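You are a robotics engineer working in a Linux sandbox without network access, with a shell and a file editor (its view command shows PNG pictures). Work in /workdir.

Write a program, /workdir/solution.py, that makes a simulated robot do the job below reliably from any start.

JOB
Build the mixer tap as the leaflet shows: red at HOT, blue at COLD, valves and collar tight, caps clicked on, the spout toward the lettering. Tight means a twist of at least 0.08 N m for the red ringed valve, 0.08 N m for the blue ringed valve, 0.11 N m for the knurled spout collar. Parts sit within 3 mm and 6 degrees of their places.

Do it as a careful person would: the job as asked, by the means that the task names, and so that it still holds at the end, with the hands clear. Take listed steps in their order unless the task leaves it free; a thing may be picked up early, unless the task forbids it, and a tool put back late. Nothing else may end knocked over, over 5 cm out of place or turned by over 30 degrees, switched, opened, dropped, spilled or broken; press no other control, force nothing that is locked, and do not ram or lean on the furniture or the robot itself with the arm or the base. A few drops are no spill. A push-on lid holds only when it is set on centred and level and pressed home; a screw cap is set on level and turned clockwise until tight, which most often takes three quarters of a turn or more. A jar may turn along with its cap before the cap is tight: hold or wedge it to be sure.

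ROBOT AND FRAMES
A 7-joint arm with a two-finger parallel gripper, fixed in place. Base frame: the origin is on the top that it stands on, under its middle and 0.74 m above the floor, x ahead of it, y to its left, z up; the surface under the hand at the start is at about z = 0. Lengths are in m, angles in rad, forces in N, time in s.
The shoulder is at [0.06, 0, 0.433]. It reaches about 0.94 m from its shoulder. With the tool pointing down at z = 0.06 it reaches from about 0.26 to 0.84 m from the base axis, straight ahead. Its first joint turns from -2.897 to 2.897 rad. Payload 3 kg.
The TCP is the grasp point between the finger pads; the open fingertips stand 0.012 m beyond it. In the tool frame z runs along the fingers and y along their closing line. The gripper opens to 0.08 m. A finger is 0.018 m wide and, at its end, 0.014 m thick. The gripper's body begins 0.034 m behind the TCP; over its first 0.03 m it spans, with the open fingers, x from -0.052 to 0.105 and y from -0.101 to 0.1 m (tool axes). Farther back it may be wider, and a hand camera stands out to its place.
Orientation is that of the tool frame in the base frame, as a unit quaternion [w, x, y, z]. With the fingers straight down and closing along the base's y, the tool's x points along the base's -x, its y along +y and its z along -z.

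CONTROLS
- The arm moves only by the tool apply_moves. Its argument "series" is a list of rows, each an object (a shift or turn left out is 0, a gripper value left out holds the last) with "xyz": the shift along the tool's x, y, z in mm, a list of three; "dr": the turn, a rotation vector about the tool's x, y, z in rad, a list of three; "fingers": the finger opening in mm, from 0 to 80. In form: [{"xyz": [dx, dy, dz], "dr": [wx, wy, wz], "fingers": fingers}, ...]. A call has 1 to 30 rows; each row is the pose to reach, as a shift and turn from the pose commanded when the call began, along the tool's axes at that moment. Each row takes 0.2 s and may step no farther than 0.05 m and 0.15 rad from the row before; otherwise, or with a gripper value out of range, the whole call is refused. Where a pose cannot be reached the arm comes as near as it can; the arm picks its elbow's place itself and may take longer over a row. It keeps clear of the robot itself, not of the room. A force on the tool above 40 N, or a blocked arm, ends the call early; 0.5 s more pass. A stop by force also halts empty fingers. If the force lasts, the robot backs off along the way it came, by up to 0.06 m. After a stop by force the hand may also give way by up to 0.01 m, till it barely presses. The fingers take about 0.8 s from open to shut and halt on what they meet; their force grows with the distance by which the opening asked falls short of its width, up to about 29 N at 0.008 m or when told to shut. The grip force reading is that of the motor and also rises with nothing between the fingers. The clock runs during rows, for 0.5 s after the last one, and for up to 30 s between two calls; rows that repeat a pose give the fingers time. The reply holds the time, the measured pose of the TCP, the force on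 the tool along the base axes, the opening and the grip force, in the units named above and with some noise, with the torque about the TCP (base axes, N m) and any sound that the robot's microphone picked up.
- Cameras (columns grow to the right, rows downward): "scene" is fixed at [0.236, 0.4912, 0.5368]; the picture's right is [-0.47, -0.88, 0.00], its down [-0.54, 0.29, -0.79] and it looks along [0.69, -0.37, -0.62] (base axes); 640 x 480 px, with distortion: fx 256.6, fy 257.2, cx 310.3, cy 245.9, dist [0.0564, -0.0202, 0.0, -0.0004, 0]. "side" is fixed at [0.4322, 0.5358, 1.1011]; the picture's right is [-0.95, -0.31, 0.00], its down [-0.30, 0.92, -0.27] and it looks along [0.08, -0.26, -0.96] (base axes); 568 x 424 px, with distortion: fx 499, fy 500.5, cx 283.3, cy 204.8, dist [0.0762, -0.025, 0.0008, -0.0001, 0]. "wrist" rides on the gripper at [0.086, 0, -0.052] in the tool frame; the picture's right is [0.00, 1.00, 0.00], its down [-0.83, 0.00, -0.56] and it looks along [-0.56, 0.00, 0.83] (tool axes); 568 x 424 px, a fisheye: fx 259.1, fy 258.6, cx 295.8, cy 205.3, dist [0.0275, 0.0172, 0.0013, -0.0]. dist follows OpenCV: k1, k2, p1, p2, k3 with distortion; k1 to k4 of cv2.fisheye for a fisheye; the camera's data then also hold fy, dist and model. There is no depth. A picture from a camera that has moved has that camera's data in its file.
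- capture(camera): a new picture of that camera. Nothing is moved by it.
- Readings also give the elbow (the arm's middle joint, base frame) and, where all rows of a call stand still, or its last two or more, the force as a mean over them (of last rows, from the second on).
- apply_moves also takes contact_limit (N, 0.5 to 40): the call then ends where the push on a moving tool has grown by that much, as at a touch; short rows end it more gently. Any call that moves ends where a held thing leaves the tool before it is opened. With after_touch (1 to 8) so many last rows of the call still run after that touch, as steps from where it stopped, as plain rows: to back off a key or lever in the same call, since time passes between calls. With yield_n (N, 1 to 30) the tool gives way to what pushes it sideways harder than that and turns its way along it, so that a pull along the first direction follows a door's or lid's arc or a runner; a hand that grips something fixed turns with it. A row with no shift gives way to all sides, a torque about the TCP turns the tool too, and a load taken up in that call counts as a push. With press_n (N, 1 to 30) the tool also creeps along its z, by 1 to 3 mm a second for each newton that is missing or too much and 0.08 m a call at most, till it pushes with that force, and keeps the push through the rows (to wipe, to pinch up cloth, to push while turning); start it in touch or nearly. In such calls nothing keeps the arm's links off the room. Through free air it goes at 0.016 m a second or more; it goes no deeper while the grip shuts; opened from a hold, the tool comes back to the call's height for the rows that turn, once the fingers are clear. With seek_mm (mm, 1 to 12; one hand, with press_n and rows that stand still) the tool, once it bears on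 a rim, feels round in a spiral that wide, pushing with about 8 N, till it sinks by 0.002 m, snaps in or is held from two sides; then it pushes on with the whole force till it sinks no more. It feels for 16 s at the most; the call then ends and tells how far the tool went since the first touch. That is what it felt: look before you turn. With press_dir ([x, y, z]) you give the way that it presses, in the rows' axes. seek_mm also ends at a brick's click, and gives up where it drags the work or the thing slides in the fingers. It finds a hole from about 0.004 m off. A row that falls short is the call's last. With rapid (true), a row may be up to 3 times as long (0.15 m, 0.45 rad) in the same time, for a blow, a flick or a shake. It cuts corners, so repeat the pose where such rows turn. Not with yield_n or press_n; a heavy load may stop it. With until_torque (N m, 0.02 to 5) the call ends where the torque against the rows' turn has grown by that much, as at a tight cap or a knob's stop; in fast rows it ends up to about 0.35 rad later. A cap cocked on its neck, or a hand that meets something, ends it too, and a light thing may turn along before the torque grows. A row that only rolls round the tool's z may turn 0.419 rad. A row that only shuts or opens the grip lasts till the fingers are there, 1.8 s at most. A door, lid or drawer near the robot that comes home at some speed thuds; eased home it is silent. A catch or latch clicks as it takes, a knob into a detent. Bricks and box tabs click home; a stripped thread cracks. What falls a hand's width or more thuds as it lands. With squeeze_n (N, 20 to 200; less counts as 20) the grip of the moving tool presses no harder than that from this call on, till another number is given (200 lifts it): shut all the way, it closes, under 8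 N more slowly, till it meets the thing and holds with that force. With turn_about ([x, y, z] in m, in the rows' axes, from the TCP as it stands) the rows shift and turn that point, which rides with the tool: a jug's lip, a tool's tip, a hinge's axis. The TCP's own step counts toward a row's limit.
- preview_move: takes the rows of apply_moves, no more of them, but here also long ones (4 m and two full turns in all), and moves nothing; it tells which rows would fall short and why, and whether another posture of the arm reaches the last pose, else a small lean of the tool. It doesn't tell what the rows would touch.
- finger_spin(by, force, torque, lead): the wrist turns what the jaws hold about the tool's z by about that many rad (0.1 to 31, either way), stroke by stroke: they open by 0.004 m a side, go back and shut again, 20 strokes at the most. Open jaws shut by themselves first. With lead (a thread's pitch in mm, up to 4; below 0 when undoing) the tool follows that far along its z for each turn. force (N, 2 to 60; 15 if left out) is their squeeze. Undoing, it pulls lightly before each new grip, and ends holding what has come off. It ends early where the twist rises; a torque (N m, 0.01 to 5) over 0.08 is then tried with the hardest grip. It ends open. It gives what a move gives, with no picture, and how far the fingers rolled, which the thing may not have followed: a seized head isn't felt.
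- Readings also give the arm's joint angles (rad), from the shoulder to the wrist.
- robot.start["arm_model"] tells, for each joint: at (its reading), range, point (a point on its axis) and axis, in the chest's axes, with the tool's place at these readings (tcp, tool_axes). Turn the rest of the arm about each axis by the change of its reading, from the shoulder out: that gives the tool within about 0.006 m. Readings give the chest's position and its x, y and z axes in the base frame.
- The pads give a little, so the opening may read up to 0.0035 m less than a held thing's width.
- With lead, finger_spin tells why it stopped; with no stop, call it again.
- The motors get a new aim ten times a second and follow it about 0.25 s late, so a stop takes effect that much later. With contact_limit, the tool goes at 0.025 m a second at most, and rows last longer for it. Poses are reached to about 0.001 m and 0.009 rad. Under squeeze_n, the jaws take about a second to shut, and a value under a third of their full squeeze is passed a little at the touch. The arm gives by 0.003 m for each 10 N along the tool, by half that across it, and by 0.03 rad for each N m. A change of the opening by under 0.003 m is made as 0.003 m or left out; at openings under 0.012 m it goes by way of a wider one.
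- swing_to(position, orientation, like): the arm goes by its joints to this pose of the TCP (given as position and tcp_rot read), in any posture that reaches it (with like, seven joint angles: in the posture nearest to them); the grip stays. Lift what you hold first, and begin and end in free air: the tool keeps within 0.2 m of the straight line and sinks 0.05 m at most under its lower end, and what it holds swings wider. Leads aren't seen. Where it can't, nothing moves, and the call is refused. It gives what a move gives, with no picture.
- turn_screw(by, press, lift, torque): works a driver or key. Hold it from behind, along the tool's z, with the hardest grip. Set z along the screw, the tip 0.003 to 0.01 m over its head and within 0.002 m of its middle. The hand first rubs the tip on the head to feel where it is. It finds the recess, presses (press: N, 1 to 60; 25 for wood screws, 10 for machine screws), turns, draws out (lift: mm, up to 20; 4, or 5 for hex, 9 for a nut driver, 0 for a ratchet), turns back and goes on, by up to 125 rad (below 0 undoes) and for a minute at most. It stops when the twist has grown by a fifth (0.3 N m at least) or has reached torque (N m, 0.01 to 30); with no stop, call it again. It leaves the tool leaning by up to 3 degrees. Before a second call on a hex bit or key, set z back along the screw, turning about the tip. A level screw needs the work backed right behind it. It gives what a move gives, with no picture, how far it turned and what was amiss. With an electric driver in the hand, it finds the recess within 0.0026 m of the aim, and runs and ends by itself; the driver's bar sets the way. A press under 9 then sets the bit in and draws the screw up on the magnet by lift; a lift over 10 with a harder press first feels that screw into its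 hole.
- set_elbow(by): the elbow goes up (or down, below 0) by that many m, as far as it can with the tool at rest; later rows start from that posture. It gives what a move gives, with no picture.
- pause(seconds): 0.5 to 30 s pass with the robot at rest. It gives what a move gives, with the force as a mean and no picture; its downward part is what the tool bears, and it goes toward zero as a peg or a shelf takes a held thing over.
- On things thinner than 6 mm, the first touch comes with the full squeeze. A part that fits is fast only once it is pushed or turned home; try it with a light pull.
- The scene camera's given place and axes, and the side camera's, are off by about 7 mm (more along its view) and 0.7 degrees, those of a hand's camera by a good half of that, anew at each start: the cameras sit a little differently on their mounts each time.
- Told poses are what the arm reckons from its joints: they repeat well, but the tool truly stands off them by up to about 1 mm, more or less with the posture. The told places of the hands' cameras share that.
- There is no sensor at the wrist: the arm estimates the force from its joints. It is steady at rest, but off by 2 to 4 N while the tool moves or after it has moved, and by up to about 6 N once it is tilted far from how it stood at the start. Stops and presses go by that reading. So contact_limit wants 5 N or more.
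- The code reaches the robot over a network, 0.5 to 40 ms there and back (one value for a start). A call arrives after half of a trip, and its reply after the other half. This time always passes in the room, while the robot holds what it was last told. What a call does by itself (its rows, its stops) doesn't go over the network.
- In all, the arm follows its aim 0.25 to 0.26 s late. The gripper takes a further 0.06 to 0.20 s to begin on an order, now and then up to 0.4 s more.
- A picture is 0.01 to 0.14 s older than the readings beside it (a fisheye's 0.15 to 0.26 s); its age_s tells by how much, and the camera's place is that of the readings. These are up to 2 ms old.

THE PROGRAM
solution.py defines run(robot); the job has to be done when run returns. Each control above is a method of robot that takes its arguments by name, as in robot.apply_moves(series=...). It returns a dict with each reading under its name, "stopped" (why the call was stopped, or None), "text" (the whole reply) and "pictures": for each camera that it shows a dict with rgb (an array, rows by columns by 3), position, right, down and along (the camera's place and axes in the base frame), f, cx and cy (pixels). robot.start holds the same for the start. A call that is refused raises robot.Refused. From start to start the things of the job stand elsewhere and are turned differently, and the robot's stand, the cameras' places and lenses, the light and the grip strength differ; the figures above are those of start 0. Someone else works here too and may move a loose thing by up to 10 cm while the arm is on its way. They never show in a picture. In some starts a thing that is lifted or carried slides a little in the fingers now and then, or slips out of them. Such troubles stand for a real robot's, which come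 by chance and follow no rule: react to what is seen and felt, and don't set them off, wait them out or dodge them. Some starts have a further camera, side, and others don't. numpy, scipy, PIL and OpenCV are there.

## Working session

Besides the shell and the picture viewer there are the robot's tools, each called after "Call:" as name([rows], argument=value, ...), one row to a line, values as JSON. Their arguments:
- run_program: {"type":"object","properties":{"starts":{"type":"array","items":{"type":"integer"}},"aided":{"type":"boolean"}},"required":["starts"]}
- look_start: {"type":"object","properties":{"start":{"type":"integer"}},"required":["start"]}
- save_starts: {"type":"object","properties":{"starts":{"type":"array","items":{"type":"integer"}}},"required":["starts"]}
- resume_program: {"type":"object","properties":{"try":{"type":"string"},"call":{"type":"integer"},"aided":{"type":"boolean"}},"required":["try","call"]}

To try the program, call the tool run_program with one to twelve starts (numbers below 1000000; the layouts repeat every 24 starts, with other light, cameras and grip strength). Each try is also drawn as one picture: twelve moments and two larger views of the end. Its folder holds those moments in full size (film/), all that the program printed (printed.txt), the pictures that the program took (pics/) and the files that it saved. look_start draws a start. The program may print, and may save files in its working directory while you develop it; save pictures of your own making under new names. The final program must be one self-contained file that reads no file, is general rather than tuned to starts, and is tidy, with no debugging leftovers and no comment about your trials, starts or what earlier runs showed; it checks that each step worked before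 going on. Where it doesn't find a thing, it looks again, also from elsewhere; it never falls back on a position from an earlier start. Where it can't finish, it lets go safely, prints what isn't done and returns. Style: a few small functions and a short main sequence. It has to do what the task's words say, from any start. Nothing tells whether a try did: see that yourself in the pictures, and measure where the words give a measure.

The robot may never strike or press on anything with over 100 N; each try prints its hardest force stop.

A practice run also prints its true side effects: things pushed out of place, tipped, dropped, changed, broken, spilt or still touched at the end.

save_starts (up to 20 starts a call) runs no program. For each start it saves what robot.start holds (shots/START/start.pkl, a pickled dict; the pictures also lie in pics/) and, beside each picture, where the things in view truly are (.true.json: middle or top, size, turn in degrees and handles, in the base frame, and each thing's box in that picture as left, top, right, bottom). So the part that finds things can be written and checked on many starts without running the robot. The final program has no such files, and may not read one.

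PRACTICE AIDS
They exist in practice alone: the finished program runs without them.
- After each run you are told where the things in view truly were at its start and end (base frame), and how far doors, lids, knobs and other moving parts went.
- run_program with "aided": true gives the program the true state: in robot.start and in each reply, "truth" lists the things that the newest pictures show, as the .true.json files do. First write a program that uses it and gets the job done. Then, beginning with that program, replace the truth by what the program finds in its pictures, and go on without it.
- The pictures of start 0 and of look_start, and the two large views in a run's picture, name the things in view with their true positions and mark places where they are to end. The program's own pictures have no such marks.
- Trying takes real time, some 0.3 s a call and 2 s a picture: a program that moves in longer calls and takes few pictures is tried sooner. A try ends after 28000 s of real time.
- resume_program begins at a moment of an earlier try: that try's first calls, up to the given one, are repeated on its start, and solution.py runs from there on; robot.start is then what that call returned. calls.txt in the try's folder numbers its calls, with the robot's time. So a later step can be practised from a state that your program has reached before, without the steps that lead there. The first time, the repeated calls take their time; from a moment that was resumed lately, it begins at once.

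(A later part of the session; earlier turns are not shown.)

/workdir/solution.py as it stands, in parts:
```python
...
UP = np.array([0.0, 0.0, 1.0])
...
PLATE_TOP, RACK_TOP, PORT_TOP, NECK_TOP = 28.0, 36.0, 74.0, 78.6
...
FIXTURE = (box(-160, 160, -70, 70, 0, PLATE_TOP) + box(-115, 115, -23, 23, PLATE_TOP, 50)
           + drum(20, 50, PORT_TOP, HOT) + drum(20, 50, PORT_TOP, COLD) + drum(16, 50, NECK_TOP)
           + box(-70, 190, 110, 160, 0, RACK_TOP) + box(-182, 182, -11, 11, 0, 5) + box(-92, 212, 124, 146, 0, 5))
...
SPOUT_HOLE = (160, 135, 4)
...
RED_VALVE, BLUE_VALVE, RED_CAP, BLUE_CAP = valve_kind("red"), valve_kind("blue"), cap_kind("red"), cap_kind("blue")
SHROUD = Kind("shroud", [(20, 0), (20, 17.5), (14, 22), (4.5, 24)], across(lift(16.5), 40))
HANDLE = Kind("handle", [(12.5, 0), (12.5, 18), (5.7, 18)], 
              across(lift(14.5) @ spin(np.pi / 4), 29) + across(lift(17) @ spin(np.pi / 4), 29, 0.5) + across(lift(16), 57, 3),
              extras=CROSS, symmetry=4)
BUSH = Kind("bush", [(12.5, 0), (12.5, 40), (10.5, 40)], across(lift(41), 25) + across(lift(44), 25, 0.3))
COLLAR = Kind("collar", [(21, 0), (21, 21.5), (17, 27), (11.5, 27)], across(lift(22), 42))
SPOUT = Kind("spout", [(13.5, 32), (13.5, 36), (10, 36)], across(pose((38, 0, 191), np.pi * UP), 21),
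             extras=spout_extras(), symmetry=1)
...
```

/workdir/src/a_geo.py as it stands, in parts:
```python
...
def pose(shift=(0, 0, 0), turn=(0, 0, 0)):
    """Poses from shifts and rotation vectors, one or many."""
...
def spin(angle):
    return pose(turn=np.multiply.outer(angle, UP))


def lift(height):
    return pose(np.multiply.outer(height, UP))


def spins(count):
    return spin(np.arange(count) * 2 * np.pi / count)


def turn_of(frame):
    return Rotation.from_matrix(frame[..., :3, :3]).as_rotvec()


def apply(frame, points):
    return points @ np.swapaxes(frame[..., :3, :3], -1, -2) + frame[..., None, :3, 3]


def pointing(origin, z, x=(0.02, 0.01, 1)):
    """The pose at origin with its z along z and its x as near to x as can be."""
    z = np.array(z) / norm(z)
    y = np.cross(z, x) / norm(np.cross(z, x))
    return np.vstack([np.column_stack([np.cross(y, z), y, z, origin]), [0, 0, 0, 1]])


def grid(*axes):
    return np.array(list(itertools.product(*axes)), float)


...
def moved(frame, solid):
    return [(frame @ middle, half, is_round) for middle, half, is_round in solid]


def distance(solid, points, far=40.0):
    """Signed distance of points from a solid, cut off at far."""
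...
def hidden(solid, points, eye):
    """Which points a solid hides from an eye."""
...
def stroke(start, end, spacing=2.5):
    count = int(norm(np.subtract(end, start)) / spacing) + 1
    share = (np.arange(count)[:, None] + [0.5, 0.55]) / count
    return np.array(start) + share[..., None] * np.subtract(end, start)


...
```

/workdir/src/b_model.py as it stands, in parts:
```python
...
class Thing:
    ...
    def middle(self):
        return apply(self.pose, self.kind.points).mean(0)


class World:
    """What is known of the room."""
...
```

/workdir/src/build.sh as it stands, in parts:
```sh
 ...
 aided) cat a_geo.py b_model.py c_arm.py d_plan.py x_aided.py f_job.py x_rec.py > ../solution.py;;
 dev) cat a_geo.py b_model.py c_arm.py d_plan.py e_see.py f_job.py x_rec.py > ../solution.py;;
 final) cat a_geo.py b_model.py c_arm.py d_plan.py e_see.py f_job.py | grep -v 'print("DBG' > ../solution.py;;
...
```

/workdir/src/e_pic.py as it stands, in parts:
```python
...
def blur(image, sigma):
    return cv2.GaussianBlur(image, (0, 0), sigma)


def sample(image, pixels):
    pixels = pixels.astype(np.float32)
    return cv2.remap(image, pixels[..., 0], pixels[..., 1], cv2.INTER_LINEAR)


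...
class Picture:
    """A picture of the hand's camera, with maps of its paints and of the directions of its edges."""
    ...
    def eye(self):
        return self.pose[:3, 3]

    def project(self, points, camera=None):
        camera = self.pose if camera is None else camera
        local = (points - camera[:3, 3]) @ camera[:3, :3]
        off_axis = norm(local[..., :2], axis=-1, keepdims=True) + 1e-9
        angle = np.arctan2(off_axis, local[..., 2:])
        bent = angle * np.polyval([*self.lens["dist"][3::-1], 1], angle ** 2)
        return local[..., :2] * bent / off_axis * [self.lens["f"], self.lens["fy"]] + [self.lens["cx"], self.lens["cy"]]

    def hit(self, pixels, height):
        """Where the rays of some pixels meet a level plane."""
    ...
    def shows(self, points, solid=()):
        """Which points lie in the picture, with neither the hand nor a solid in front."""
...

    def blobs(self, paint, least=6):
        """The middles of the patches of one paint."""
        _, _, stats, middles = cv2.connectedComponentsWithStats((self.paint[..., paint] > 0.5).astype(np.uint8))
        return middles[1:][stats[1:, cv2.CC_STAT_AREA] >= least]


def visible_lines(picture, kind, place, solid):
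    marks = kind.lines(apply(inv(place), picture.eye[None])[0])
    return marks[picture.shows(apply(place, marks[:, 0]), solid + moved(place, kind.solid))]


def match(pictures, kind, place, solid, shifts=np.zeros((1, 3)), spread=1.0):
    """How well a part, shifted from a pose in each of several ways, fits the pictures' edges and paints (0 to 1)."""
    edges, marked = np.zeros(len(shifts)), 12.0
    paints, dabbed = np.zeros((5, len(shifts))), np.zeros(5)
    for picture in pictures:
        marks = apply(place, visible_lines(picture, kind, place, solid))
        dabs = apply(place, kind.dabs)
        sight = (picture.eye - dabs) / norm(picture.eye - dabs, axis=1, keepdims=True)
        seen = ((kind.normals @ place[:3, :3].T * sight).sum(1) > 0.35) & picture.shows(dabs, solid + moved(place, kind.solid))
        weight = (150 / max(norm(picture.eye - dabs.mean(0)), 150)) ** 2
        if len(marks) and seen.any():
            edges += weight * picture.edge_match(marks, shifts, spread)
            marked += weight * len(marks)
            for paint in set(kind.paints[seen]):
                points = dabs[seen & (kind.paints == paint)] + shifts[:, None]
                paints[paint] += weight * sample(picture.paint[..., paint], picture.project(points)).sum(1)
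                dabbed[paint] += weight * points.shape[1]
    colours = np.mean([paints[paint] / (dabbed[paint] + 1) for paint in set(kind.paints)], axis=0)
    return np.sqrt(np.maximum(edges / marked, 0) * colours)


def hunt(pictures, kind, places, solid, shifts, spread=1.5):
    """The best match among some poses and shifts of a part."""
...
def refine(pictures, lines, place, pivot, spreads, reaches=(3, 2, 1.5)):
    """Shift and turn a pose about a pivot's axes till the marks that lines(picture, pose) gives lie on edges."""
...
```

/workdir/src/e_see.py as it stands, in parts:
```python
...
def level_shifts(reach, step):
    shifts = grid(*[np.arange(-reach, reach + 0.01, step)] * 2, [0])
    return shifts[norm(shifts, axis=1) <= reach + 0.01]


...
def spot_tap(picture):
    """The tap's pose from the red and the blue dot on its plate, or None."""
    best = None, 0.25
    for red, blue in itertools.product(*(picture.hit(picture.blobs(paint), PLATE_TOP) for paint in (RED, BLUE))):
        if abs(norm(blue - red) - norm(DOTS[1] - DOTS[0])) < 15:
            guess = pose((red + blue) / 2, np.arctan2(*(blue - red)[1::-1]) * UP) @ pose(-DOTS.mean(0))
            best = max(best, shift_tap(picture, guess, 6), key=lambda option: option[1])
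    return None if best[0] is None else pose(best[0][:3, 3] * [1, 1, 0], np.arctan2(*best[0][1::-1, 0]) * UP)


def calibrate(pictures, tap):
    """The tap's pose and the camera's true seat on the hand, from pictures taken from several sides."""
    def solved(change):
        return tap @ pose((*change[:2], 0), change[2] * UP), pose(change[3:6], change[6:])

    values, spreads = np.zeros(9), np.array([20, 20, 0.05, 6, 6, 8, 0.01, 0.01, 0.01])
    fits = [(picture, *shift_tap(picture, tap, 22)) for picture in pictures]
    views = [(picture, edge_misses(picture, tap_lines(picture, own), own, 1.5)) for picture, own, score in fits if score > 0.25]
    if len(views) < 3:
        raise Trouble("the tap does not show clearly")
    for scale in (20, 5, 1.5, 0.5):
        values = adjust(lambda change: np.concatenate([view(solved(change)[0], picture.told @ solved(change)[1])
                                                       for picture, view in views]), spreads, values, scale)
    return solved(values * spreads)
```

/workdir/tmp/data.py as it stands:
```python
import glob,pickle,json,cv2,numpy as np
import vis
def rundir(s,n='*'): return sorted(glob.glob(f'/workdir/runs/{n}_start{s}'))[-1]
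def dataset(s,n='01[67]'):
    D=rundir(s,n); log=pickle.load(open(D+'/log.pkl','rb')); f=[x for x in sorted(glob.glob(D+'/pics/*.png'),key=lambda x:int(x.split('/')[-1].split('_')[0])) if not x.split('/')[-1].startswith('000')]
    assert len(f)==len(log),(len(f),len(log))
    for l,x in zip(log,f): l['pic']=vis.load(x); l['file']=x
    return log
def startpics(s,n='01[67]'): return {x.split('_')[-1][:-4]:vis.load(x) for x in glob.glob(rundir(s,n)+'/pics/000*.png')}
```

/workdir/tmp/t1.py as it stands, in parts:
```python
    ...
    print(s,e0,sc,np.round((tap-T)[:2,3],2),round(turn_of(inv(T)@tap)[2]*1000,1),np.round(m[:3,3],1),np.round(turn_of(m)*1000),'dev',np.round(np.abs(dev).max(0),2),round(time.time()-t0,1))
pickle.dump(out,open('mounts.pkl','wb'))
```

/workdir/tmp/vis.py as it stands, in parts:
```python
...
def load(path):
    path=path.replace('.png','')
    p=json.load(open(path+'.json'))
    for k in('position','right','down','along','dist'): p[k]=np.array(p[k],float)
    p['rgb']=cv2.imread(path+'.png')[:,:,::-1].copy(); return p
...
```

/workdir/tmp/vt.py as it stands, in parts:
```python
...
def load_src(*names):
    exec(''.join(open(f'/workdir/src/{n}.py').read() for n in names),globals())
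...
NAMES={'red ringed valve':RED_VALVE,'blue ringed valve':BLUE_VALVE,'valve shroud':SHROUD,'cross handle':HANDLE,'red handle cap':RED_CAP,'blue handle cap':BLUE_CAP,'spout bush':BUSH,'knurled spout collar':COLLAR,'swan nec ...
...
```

```bash
cd /workdir/src && python3 - <<'E'
s=open('e_pic.py').read()
a=s.index("    def blobs(self"); b=s.index("def visible_lines")
s=s[:a]+'''    def blobs(self, mask, smallest, largest):
        """The middles of a mask's patches that have about a part's size (mm^2)."""
        _, _, stats, middles = cv2.connectedComponentsWithStats(mask.astype(np.uint8))
        spots = self.hit(middles[1:], 10)
        areas = stats[1:, cv2.CC_STAT_AREA] * (norm(spots - self.eye, axis=1) / self.lens["f"]) ** 2
        return middles[1:][(areas > smallest) & (areas < largest) & (stats[1:, cv2.CC_STAT_AREA] > 5)]

    def bare(self, solid):
        """The mask of the pixels that see the table's plane past the hand and a solid."""
        height, width = self.tone.shape[:2]
        spots = self.hit(np.mgrid[1:width:3, 1:height:3].T, 0)
        free = self.shows(spots.reshape(-1, 3), solid).reshape(spots.shape[:2])
        return cv2.resize(cv2.erode(free.astype(np.uint8), None), (width, height), interpolation=cv2.INTER_NEAREST) > 0


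'''+s[b:]
open('e_pic.py','w').write(s)
s=open('e_see.py').read()
s=s.replace("picture.hit(picture.blobs(paint), PLATE_TOP) for paint in (RED, BLUE))):","dots):").replace("itertools.product(*(dots)","itertools.product(*dots)")
s=s.replace("    best = None, 0.25\n","    best = None, 0.4\n    dots = [picture.hit(picture.blobs(picture.paint[..., paint] > 0.5, 60, 900), PLATE_TOP) for paint in (RED, BLUE)]\n").replace("score > 0.25]","score > 0.4]")
s+='''

def spot_leaflet(pictures, tap):
    """The leaflet's pose: pale along its foot, with the green table before and beside it."""
    xs, depths = np.linspace(-200, 200, 21), np.linspace(5, 50, 5)
    pale = apply(LEAFLET_LEAN, np.vstack([grid(xs, [0], [6]), grid([-204, 204], [0], depths)]))
    green = np.vstack([grid(xs, [-6], [0]), grid([-218, 218], depths - 5, [0])])
    shifts = grid(np.arange(-420, 221, 6), np.arange(165, 310, 5), [0]) @ tap[:3, :3].T
    best = 0, None
    for yaw in np.arange(-0.4, 0.41, 0.04):
        place = tap @ spin(yaw)
        shares = []
        for points in (pale, green):
            points = apply(place, points) + shifts[:, None]
            shares.append(np.max([sample(p.paint[..., GREEN] * p.open, p.project(points)) for p in pictures], axis=0))
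        scores = (1 - shares[0]).mean(1) * shares[1].mean(1)
        best = max(best, (scores.max(), pose(shifts[scores.argmax()]) @ place), key=lambda option: option[0])
    if best[0] < 0.4:
        return None
    edges = apply(LEAFLET_LEAN, np.vstack([stroke((-210, 0, 0), (210, 0, 0), 6)]
                                          + [stroke((x, 0, 0), (x, 0, 120), 6) for x in (-210, 210)]))
    return refine(pictures, lambda picture, at: edges[picture.shows(apply(at, edges[:, 0]), moved(tap, FIXTURE))],
                  best[1], best[1], [8, 8, 0, 0, 0, 0.03], (6, 4, 2))


def rests(kind, turns=24):
    """The poses in which a part may rest on a level top, with its most telling point over the origin."""
    if kind in VALVES:
        leaning = [pointing((0, 0, max(10.5, 8 * np.cos(up) + 36 * np.sin(up))), (np.cos(up), 0, np.sin(up)), UP) @ lift(-36)
                   for up in (0, 0.6)]
        return [pose()] + [turn @ rest for rest in leaning for turn in spins(turns)]
    return list(spins(turns)[:turns // 4]) if kind is HANDLE else [pose()]


def identify(pictures, picture, pixel, kinds, world):
    """The part that best explains a patch in one of some pictures."""
    solid, options = world.solid(), []
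    for kind in kinds:
        anchor = np.array([[0, 0, 36 if kind in VALVES else kind.height - 4]])
        places = []
        for rest in rests(kind):
            spot = picture.hit(pixel, apply(rest, anchor)[0, 2])
            places.append(pose(spot * [1, 1, 0]) @ rest)
        places = [place for place in places if picture.shows(apply(place, anchor), solid)[0]
                  and distance(solid, apply(place, kind.points)).min() > -6]
        options += [hunt([picture], kind, [place], solid, level_shifts(8, 2)) for place in places]
    options = sorted(options, key=lambda thing: -thing.score)[:3]
    return max((polish(pictures, thing, solid) for thing in options if thing.score > 0.2), key=lambda thing: thing.score, default=None)


def polish(pictures, thing, solid, reach=4):
    """The thing's pose fitted to the edges in some pictures, with its score there."""
    kind = thing.kind
    pictures = [picture for picture in pictures if picture.shows(thing.middle[None])[0]]
    if not pictures:
        return Thing(kind, thing.pose)
    place = hunt(pictures, kind, [thing.pose], solid, level_shifts(reach, 1.5)).pose
    upright = abs(place[2, 2]) > 0.97
    leaning = kind in VALVES and not upright and abs(place[2, 2]) > 0.1
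    pivot = pointing(Thing(kind, place).middle, UP, place[:3, 0] if upright else place[:3, 2])
    spreads = [3, 3, 3 * leaning, 0, 0.2 * leaning, 0.15 * (not upright or kind.symmetry < 24)]
    place = refine(pictures, lambda picture, at: visible_lines(picture, kind, at, solid), place, pivot, spreads)
    return Thing(kind, place, score=match(pictures, kind, place, solid)[0])


def sort_out(pictures, world):
    """Add the parts that some pictures show to those that are known."""
    for kind, hole in itertools.product(VALVES, RACK_HOLES):
        thing = Thing(kind, world.tap @ pose(hole))
        thing.score = match(pictures, kind, thing.pose, world.solid())[0]
        print("DBG rack", kind.name, round(thing.score, 2)) if thing.score > 0.1 else None
        if thing.score > SURE:
            world.things.append(thing)
    tried = []
    for paint, kinds in ((RED, (RED_VALVE, RED_CAP)), (BLUE, (BLUE_VALVE, BLUE_CAP)), (None, (SHROUD, HANDLE, COLLAR, BUSH))):
        for picture in pictures:
            if paint is None:
                pixels = picture.blobs(blur((1 - picture.paint[..., GREEN]) * picture.bare(world.solid()), 1.5) > 0.5, 200, 3000)
            else:
                pixels = picture.blobs(picture.paint[..., paint] > 0.5, 20, 900)
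            for pixel in pixels:
                spot = picture.hit(pixel, 12)
                if sum(norm(spot - old) < 8 for old in tried) < 2 and norm((spot - picture.eye)[:2]) < 1.1 * picture.eye[2]:
                    tried.append(spot)
                    thing = identify(pictures, picture, pixel, kinds, world)
                    if thing is not None and thing.score > LIKELY:
                        world.things.append(thing)


SURE, LIKELY = 0.45, 0.3
'''
open('e_see.py','w').write(s)
E
cat > /workdir/tmp/t2.py <<'E'
from vt import *
import vt,io,contextlib; vt.load_src('e_see'); from vt import *
M=pickle.load(open('mounts.pkl','rb'))
def truths(L):
    T={}
    for l in L:
        for t in l['truth']: T[(t['name'],tuple(t['centre']))]=t
    return list(T.values())
for s in map(int,sys.argv[1:]):
    t0=time.time(); A=data.dataset(s); L=[l for l in A if l['cam']=='wrist'][:10]; tap,m,g=M[s]; T=truths(A[:12])
    P=[Picture(l['pic'],m,g,80) for l in L]; w=World(); w.tap=tap
    for p in P: p.open=p.bare(moved(tap,FIXTURE))
    w.leaflet=spot_leaflet(P,tap); t1=time.time()
    lt=[t for t in truths(A) if t['name']=='leaflet']; le=None
    if lt and w.leaflet is not None:
        q=pose([lt[0]['centre'][0]*1000,lt[0]['centre'][1]*1000,0],np.radians(lt[0]['yaw'])*UP)@pose((0,-96,0)); le=np.round([*(inv(q)@w.leaflet)[:2,3],np.degrees(turn_of(inv(q)@w.leaflet)[2])])
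    w.things.append(Thing(SPOUT,tap@pose(SPOUT_HOLE))); b=io.StringIO()
    with contextlib.redirect_stdout(b): sort_out(P,w)
    good=[];bad=[];found=[]
    for t in w.things[1:]:
        c=apply(t.pose,np.array([[0,0,t.kind.height/2]]))[0]; d=[(norm(np.array(x['centre'])*1000-c),i) for i,x in enumerate(T) if NAMES.get(x['name']) is t.kind]; e,i=min(d,default=(99,0))
        if e<5: good.append(f"{t.kind.name[:2]}{t.kind.name[-1]} {t.score:.2f}"+(f"/{e:.0f}" if e>2 else '')); found.append(i)
        else: bad.append(f"{t.kind.name} {t.score:.2f} e{e:.0f} {np.round(apply(inv(tap),c[None])[0])}")
    print(s,'leaf',le if w.leaflet is not None else 'NONE',f'{t1-t0:.0f}+{time.time()-t1:.0f}s',' '.join(good),'BAD' if bad else '',*bad,*['MISS '+x['name'] for i,x in enumerate(T) if i not in found and NAMES.get(x['name']) not in(None,SPOUT)],b.getvalue().replace('DBG','').replace('\n',''))
E
cd /workdir/tmp; export OMP_NUM_THREADS=1; (python3 t2.py 24 25 26 27 28 29 > p1.txt 2>&1 & python3 t2.py 30 31 32 33 34 35 > p2.txt 2>&1; wait; cat p1.txt p2.txt)
```

```text
24 leaf [2. 1. 1.] 4+10s rep 0.75 ree 0.50 shd 0.71 hae 0.58 buh 0.73 hae 0.48 shd 0.66 cor 0.66 BAD blue valve 0.31 e29 [-9. 89. 11.] MISS blue ringed valve MISS blue handle cap 
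25 leaf [2. 2. 1.] 4+12s ree 0.53 rep 0.74 ble 0.42 blp 0.61 buh 0.65 shd 0.68 hae 0.43 hae 0.59 cor 0.67 shd 0.62  
26 leaf [-1.  4.  0.] 4+12s ree 0.43 rep 0.76 blp 0.73 ble 0.46 hae 0.58 buh 0.71 hae 0.57 shd 0.63 shd 0.64 cor 0.66  
27 leaf [-0.  2.  1.] 4+12s rep 0.77 ree 0.46 blp 0.70 ble 0.38 hae 0.53 shd 0.61 hae 0.39 buh 0.69 cor 0.66 shd 0.54/2 BAD red cap 0.31 e213 [-80.  85.   7.] 
28 leaf [-1.  3.  0.] 4+11s ree 0.46 rep 0.75 blp 0.71 shd 0.66 hae 0.51 shd 0.67 buh 0.75 hae 0.55 cor 0.72  MISS blue ringed valve 
29 leaf [1. 2. 0.] 4+9s rep 0.74 ree 0.46 ble 0.46 buh 0.70 shd 0.68 shd 0.70 hae 0.60 hae 0.58 cor 0.66  MISS blue handle cap 
30 leaf [-1.  1. -0.] 4+12s ree 0.49 rep 0.73 blp 0.69 hae 0.55 hae 0.58 buh 0.60 shd 0.64 cor 0.57 shd 0.64 BAD blue valve 0.34 e29 [10. 98. 10.] MISS blue ringed valve 
31 leaf [-1.  2.  1.] 4+10s ree 0.68 rep 0.71 blp 0.71 ble 0.40 shd 0.74/3 cor 0.71 hae 0.59 buh 0.71 hae 0.55 shd 0.70 BAD blue valve 0.47 e84 [-40. 135.  50.]  rack red valve 0.68 rack blue valve 0.47
32 leaf [1. 3. 0.] 4+11s rep 0.71 ble 0.44 blp 0.74 buh 0.73 hae 0.56 shd 0.73 hae 0.46 cor 0.72 shd 0.59 BAD red valve 0.33 e30 [-38. 180.  10.] MISS red ringed valve 
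33 leaf [1. 2. 0.] 4+9s ree 0.51 rep 0.75 blp 0.70 ble 0.38 shd 0.75 buh 0.71 shd 0.71 hae 0.57 hae 0.54 cor 0.63  
34 leaf [ 1.  2. -0.] 4+10s ble 0.60 ree 0.44 rep 0.73 blp 0.74 buh 0.68 hae 0.56 cor 0.69 shd 0.64 hae 0.49 shd 0.71   rack red valve 0.37 rack blue valve 0.6
35 leaf [ 0.  2. -0.] 4+12s ree 0.43 rep 0.77 blp 0.71 shd 0.64 buh 0.52 hae 0.50 shd 0.57 cor 0.66 hae 0.50 BAD blue valve 0.30 e30 [ 37. 189.  11.] MISS blue ringed valve 
```

```bash
cd /workdir/src && python3 - <<'E'
s=open('e_pic.py').read()
s=s.replace('''    colours = np.mean([paints[paint] / (dabbed[paint] + 1) for paint in set(kind.paints)], axis=0)
    return np.sqrt(np.maximum(edges / marked, 0) * colours)''','''    shares = [paints[paint] / (dabbed[paint] + 1) for paint in set(kind.paints)]
    return np.sqrt(np.maximum(edges / marked, 0) * np.prod(shares, axis=0) ** (1 / len(shares)))''')
open('e_pic.py','w').write(s)
s=open('e_see.py').read()
a=s.index("def rests("); b=s.index("def polish")
s=s[:a]+'''def rests(kind):
    """The poses in which a part may rest on a level top, each with a point that it may be noticed by."""
    if kind in VALVES:
        lying = [pointing((0, 0, max(10.5, 8 * np.cos(up))), (np.cos(up), 0, np.sin(up)), UP) for up in (0, 0.6)]
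        return [(pose(), 36)] + [(turn @ rest, height) for rest, height in zip(lying + lying[:1], (36, 36, 3)) for turn in spins(24)]
    return [(turn, kind.height - 4) for turn in spins(24)[:6 if kind is HANDLE else 1]]


def identify(pictures, picture, pixel, kinds, solid):
    """The parts that may explain a patch in one of some pictures."""
    options = []
    for kind in kinds:
        for rest, height in rests(kind):
            point = apply(rest, height * UP[None])
            place = pose(picture.hit(pixel, point[0, 2]) - point[0]) @ rest
            if picture.shows(apply(place, height * UP[None]), solid)[0] and distance(solid, apply(place, kind.points)).min() > -7:
                options.append(hunt([picture], kind, [place], solid, level_shifts(8, 2)))
    options = sorted(options, key=lambda thing: -thing.score)[:3]
    return [polish(pictures, thing, solid) for thing in options if thing.score > 0.15]


'''+s[b:]
a=s.index("def sort_out(")
s=s[:a]+'''def sort_out(pictures, world):
    """The parts that some pictures show besides the known ones, the surest first."""
    solid = world.solid()
    options = [Thing(kind, world.tap @ pose(hole)) for kind in VALVES for hole in RACK_HOLES]
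    for thing in options:
        thing.score = match(pictures, thing.kind, thing.pose, solid)[0]
    for paint, kinds in ((RED, (RED_VALVE, RED_CAP)), (BLUE, (BLUE_VALVE, BLUE_CAP)), (None, (SHROUD, HANDLE, COLLAR, BUSH))):
        patches, tried = [], []
        for picture in pictures:
            if paint is None:
                pixels = picture.blobs(blur((1 - picture.paint[..., GREEN]) * picture.bare(solid), 1.5) > 0.5, 200, 3000)
            else:
                pixels = picture.blobs(picture.paint[..., paint] > 0.5, 20, 900)
            patches += [(picture, pixel, picture.hit(pixel, 12)) for pixel in pixels]
        for picture, pixel, spot in sorted(patches, key=lambda patch: norm((patch[2] - patch[0].eye) * [2, 2, 1])):
            sure = sum((moved(t.pose, t.kind.solid) for t in options if t.score > SURE), [])
            if sum(norm(spot - old) < 10 for old in tried) < 2 and not hidden(sure, spot[None] - 8 * UP, picture.eye)[0]:
                if norm(spot - picture.eye) < 1.7 * picture.eye[2]:
                    found = identify(pictures, picture, pixel, kinds, solid)
                    options += found
                    tried += [spot] * bool(found)
    things = []
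    for thing in sorted(options, key=lambda thing: -thing.score):
        if thing.score > LIKELY and not any(overlap(thing, other) for other in things):
            things.append(thing)
    return things


def overlap(one, other):
    axis = np.outer(np.linspace(0.1, 0.9, 7) * one.kind.height, UP)
    return distance(moved(other.pose, other.kind.solid), apply(one.pose, axis)).min() < 1


SURE, LIKELY = 0.42, 0.25
'''
open('e_see.py','w').write(s)
E
cd /workdir/tmp; sed -i 's/sort_out(P,w)/w.things+=sort_out(P,w)/' t2.py; export OMP_NUM_THREADS=1; (python3 t2.py {24..35} > p1.txt 2>&1 & python3 t2.py {37..47} > p2.txt 2>&1; wait; cat p1.txt p2.txt | sed -E 's/ (rep|blp|shd|buh|cor|hae) 0\.[5-9][0-9]//g')
```

```text
24 leaf [2. 1. 1.] 4+8s ble 0.51 ree 0.50 hae 0.48  
25 leaf [2. 2. 1.] 4+9s ree 0.53 hae 0.43 ble 0.42  
26 leaf [-1.  4.  0.] 4+8s ble 0.44 ree 0.43  
27 leaf [-0.  2.  1.] 4+9s/2 ree 0.44 hae 0.39 ble 0.37  
28 leaf [-1.  3.  0.] 4+7s ree 0.46 ble 0.27  
29 leaf [1. 2. 0.] 3+6s ble 0.46 ree 0.46 BAD handle 0.28 e255 [ -94. -134.    9.] 
30 leaf [-1.  1. -0.] 4+8s ble 0.51 ree 0.48 BAD handle 0.27 e298 [ 335. -243.    9.] 
31 leaf [-1.  2.  1.] 4+9s/3 ree 0.68 ble 0.38  
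32 leaf [1. 3. 0.] 4+7s ree 0.47 hae 0.46 ble 0.44  
33 leaf [1. 2. 0.] 3+8s ree 0.51 ble 0.36 BAD collar 0.44 e7 [250.  45.  14.] MISS knurled spout collar 
34 leaf [ 1.  2. -0.] 3+6s ble 0.59 hae 0.49 ree 0.43 BAD handle 0.27 e147 [-101. -153.    9.] 
35 leaf [ 0.  2. -0.] 4+8s ree 0.43 ble 0.42 BAD handle 0.25 e155 [-461.  -60.    9.] 
37 leaf [-1.  2.  0.] 4+10s ree 0.45 ble 0.32  
38 leaf [-0.  4.  0.] 4+8s/3/2/2 ree 0.48/2 hae 0.43/2 ble 0.40  
39 leaf [1. 1. 0.] 4+8s ble 0.57 ree 0.42  
40 leaf [ 0.  3. -0.] 4+7s ble 0.45 ree 0.45 hae 0.37 BAD handle 0.38 e146 [-149. -112.    9.] 
41 leaf [1. 3. 1.] 4+6s ree 0.68 ble 0.53  
42 leaf [2. 1. 0.] 4+7s ble 0.55 ree 0.49  
43 leaf [-0.  2.  0.] 4+7s/2 ree 0.49 hae 0.49 ble 0.42  MISS knurled spout collar 
44 leaf [1. 3. 0.] 4+7s ree 0.48 hae 0.47 ble 0.44 BAD handle 0.37 e118 [ -52. -110.    9.] 
45 leaf [-1.  3. -1.] 4+8s ble 0.55 ree 0.45  
46 leaf [ 1.  1. -0.] 4+8s/2 hae 0.49 ree 0.49 ble 0.42  
47 leaf [ 0.  3. -0.] 4+6s ree 0.52 hae 0.49 ble 0.47 hae 0.47  
```

```bash
cd /workdir && ls -la src tmp runs | head -120 && cat src/build.sh && wc -l src/*.py
```

```text
runs:
total 164
drwxr-xr-x 41 agent agent 4096 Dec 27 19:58 .
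drwxr-xr-x  9 agent agent 4096 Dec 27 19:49 ..
drwxr-xr-x  4 agent agent 4096 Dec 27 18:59 003_start10
drwxr-xr-x  4 agent agent 4096 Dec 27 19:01 004_start10
drwxr-xr-x  4 agent agent 4096 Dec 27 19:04 005_start24
drwxr-xr-x  4 agent agent 4096 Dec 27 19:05 006_start10
drwxr-xr-x  4 agent agent 4096 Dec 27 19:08 007_start10
drwxr-xr-x  4 agent agent 4096 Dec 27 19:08 007_start19
drwxr-xr-x  4 agent agent 4096 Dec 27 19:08 007_start22
drwxr-xr-x  4 agent agent 4096 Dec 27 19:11 008_start10
drwxr-xr-x  4 agent agent 4096 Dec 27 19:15 009_start10
drwxr-xr-x  4 agent agent 4096 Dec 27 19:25 010_start10
drwxr-xr-x  4 agent agent 4096 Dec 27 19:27 011_start19
drwxr-xr-x  4 agent agent 4096 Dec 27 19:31 012_start19
drwxr-xr-x  4 agent agent 4096 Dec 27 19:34 013_start19
drwxr-xr-x  4 agent agent 4096 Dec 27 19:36 014_start19
drwxr-xr-x  4 agent agent 4096 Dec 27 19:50 015_start2
drwxr-xr-x  4 agent agent 4096 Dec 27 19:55 016_start24
drwxr-xr-x  4 agent agent 4096 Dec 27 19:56 016_start25
drwxr-xr-x  4 agent agent 4096 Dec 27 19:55 016_start26
drwxr-xr-x  4 agent agent 4096 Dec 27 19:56 016_start27
drwxr-xr-x  4 agent agent 4096 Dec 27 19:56 016_start28
drwxr-xr-x  4 agent agent 4096 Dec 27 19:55 016_start29
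drwxr-xr-x  4 agent agent 4096 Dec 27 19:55 016_start30
drwxr-xr-x  4 agent agent 4096 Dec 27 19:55 016_start31
drwxr-xr-x  4 agent agent 4096 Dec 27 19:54 016_start32
drwxr-xr-x  4 agent agent 4096 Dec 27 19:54 016_start33
drwxr-xr-x  4 agent agent 4096 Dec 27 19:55 016_start34
drwxr-xr-x  4 agent agent 4096 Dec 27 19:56 016_start35
drwxr-xr-x  4 agent agent 4096 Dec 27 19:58 017_start36
drwxr-xr-x  4 agent agent 4096 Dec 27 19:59 017_start37
drwxr-xr-x  4 agent agent 4096 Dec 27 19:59 017_start38
drwxr-xr-x  4 agent agent 4096 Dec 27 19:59 017_start39
drwxr-xr-x  4 agent agent 4096 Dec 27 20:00 017_start40
drwxr-xr-x  4 agent agent 4096 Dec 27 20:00 017_start41
drwxr-xr-x  4 agent agent 4096 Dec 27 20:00 017_start42
drwxr-xr-x  4 agent agent 4096 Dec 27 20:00 017_start43
drwxr-xr-x  4 agent agent 4096 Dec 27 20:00 017_start44
drwxr-xr-x  4 agent agent 4096 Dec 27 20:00 017_start45
drwxr-xr-x  4 agent agent 4096 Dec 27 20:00 017_start46
drwxr-xr-x  4 agent agent 4096 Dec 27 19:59 017_start47

src:
total 92
drwxr-xr-x 2 agent agent  4096 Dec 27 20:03 .
drwxr-xr-x 9 agent agent  4096 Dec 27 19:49 ..
-rw-r--r-- 1 agent agent  5877 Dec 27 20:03 a_geo.py
-rw-r--r-- 1 agent agent  8023 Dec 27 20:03 b_model.py
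-rwxr-xr-x 1 agent agent   410 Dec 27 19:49 build.sh
-rw-r--r-- 1 agent agent  9177 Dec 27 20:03 c_arm.py
-rw-r--r-- 1 agent agent  4075 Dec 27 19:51 d_plan.py
-rw-r--r-- 1 agent agent  9332 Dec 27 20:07 e_pic.py
-rw-r--r-- 1 agent agent  8228 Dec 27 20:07 e_see.py
-rw-r--r-- 1 agent agent 11489 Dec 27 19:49 f_job.py
-rw-r--r-- 1 agent agent  3559 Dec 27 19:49 x_aided.py
-rw-r--r-- 1 agent agent  1059 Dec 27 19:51 x_collect.py
-rw-r--r-- 1 agent agent  1225 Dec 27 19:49 x_rec.py

tmp:
total 14760
drwxr-xr-x 2 agent agent    4096 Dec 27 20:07 .
drwxr-xr-x 9 agent agent    4096 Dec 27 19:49 ..
-rw-r--r-- 1 agent agent 1800417 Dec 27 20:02 a.png
-rw-r--r-- 1 agent agent     960 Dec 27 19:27 a.py
-rw-r--r-- 1 agent agent   25670 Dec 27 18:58 all.txt
-rw-r--r-- 1 agent agent 2098891 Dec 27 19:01 b.png
-rw-r--r-- 1 agent agent     676 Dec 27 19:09 cal.pkl
-rw-r--r-- 1 agent agent    4254 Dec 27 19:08 cal.py
-rw-r--r-- 1 agent agent     604 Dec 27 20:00 data.py
-rw-r--r-- 1 agent agent     630 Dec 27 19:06 last.py
-rw-r--r-- 1 agent agent  126115 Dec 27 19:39 lay.png
-rw-r--r-- 1 agent agent    1881 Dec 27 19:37 lay.py
-rw-r--r-- 1 agent agent    4295 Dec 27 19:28 lib0.py
-rw-r--r-- 1 agent agent     587 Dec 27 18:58 m.py
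-rw-r--r-- 1 agent agent     393 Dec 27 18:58 m2.py
-rw-r--r-- 1 agent agent    8844 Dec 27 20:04 mounts.pkl
-rw-r--r-- 1 agent agent    1629 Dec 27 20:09 p1.txt
-rw-r--r-- 1 agent agent    1409 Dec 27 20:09 p2.txt
-rw-r--r-- 1 agent agent    1023 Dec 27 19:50 plan_test.py
-rw-r--r-- 1 agent agent 2688631 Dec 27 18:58 sc0.png
-rw-r--r-- 1 agent agent 2788521 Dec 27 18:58 sc1.png
-rw-r--r-- 1 agent agent 2744281 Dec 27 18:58 sc2.png
-rw-r--r-- 1 agent agent 2733431 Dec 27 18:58 sc3.png
-rw-r--r-- 1 agent agent     949 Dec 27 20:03 t1.py
-rw-r--r-- 1 agent agent    1766 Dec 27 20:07 t2.py
-rw-r--r-- 1 agent agent    2369 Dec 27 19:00 vis.py
-rw-r--r-- 1 agent agent    1246 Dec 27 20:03 vt.py
#!/bin/bash
cd /workdir/src
case $1 in
 aided) cat a_geo.py b_model.py c_arm.py d_plan.py x_aided.py f_job.py x_rec.py > ../solution.py;;
 dev) cat a_geo.py b_model.py c_arm.py d_plan.py e_see.py f_job.py x_rec.py > ../solution.py;;
 final) cat a_geo.py b_model.py c_arm.py d_plan.py e_see.py f_job.py | grep -v 'print("DBG' > ../solution.py;;
esac
python3 -m py_compile ../solution.py && wc -l ../solution.py
  151 src/a_geo.py
  154 src/b_model.py
  167 src/c_arm.py
   82 src/d_plan.py
  173 src/e_pic.py
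  153 src/e_see.py
  231 src/f_job.py
   53 src/x_aided.py
   19 src/x_collect.py
   24 src/x_rec.py
 1207 total
```

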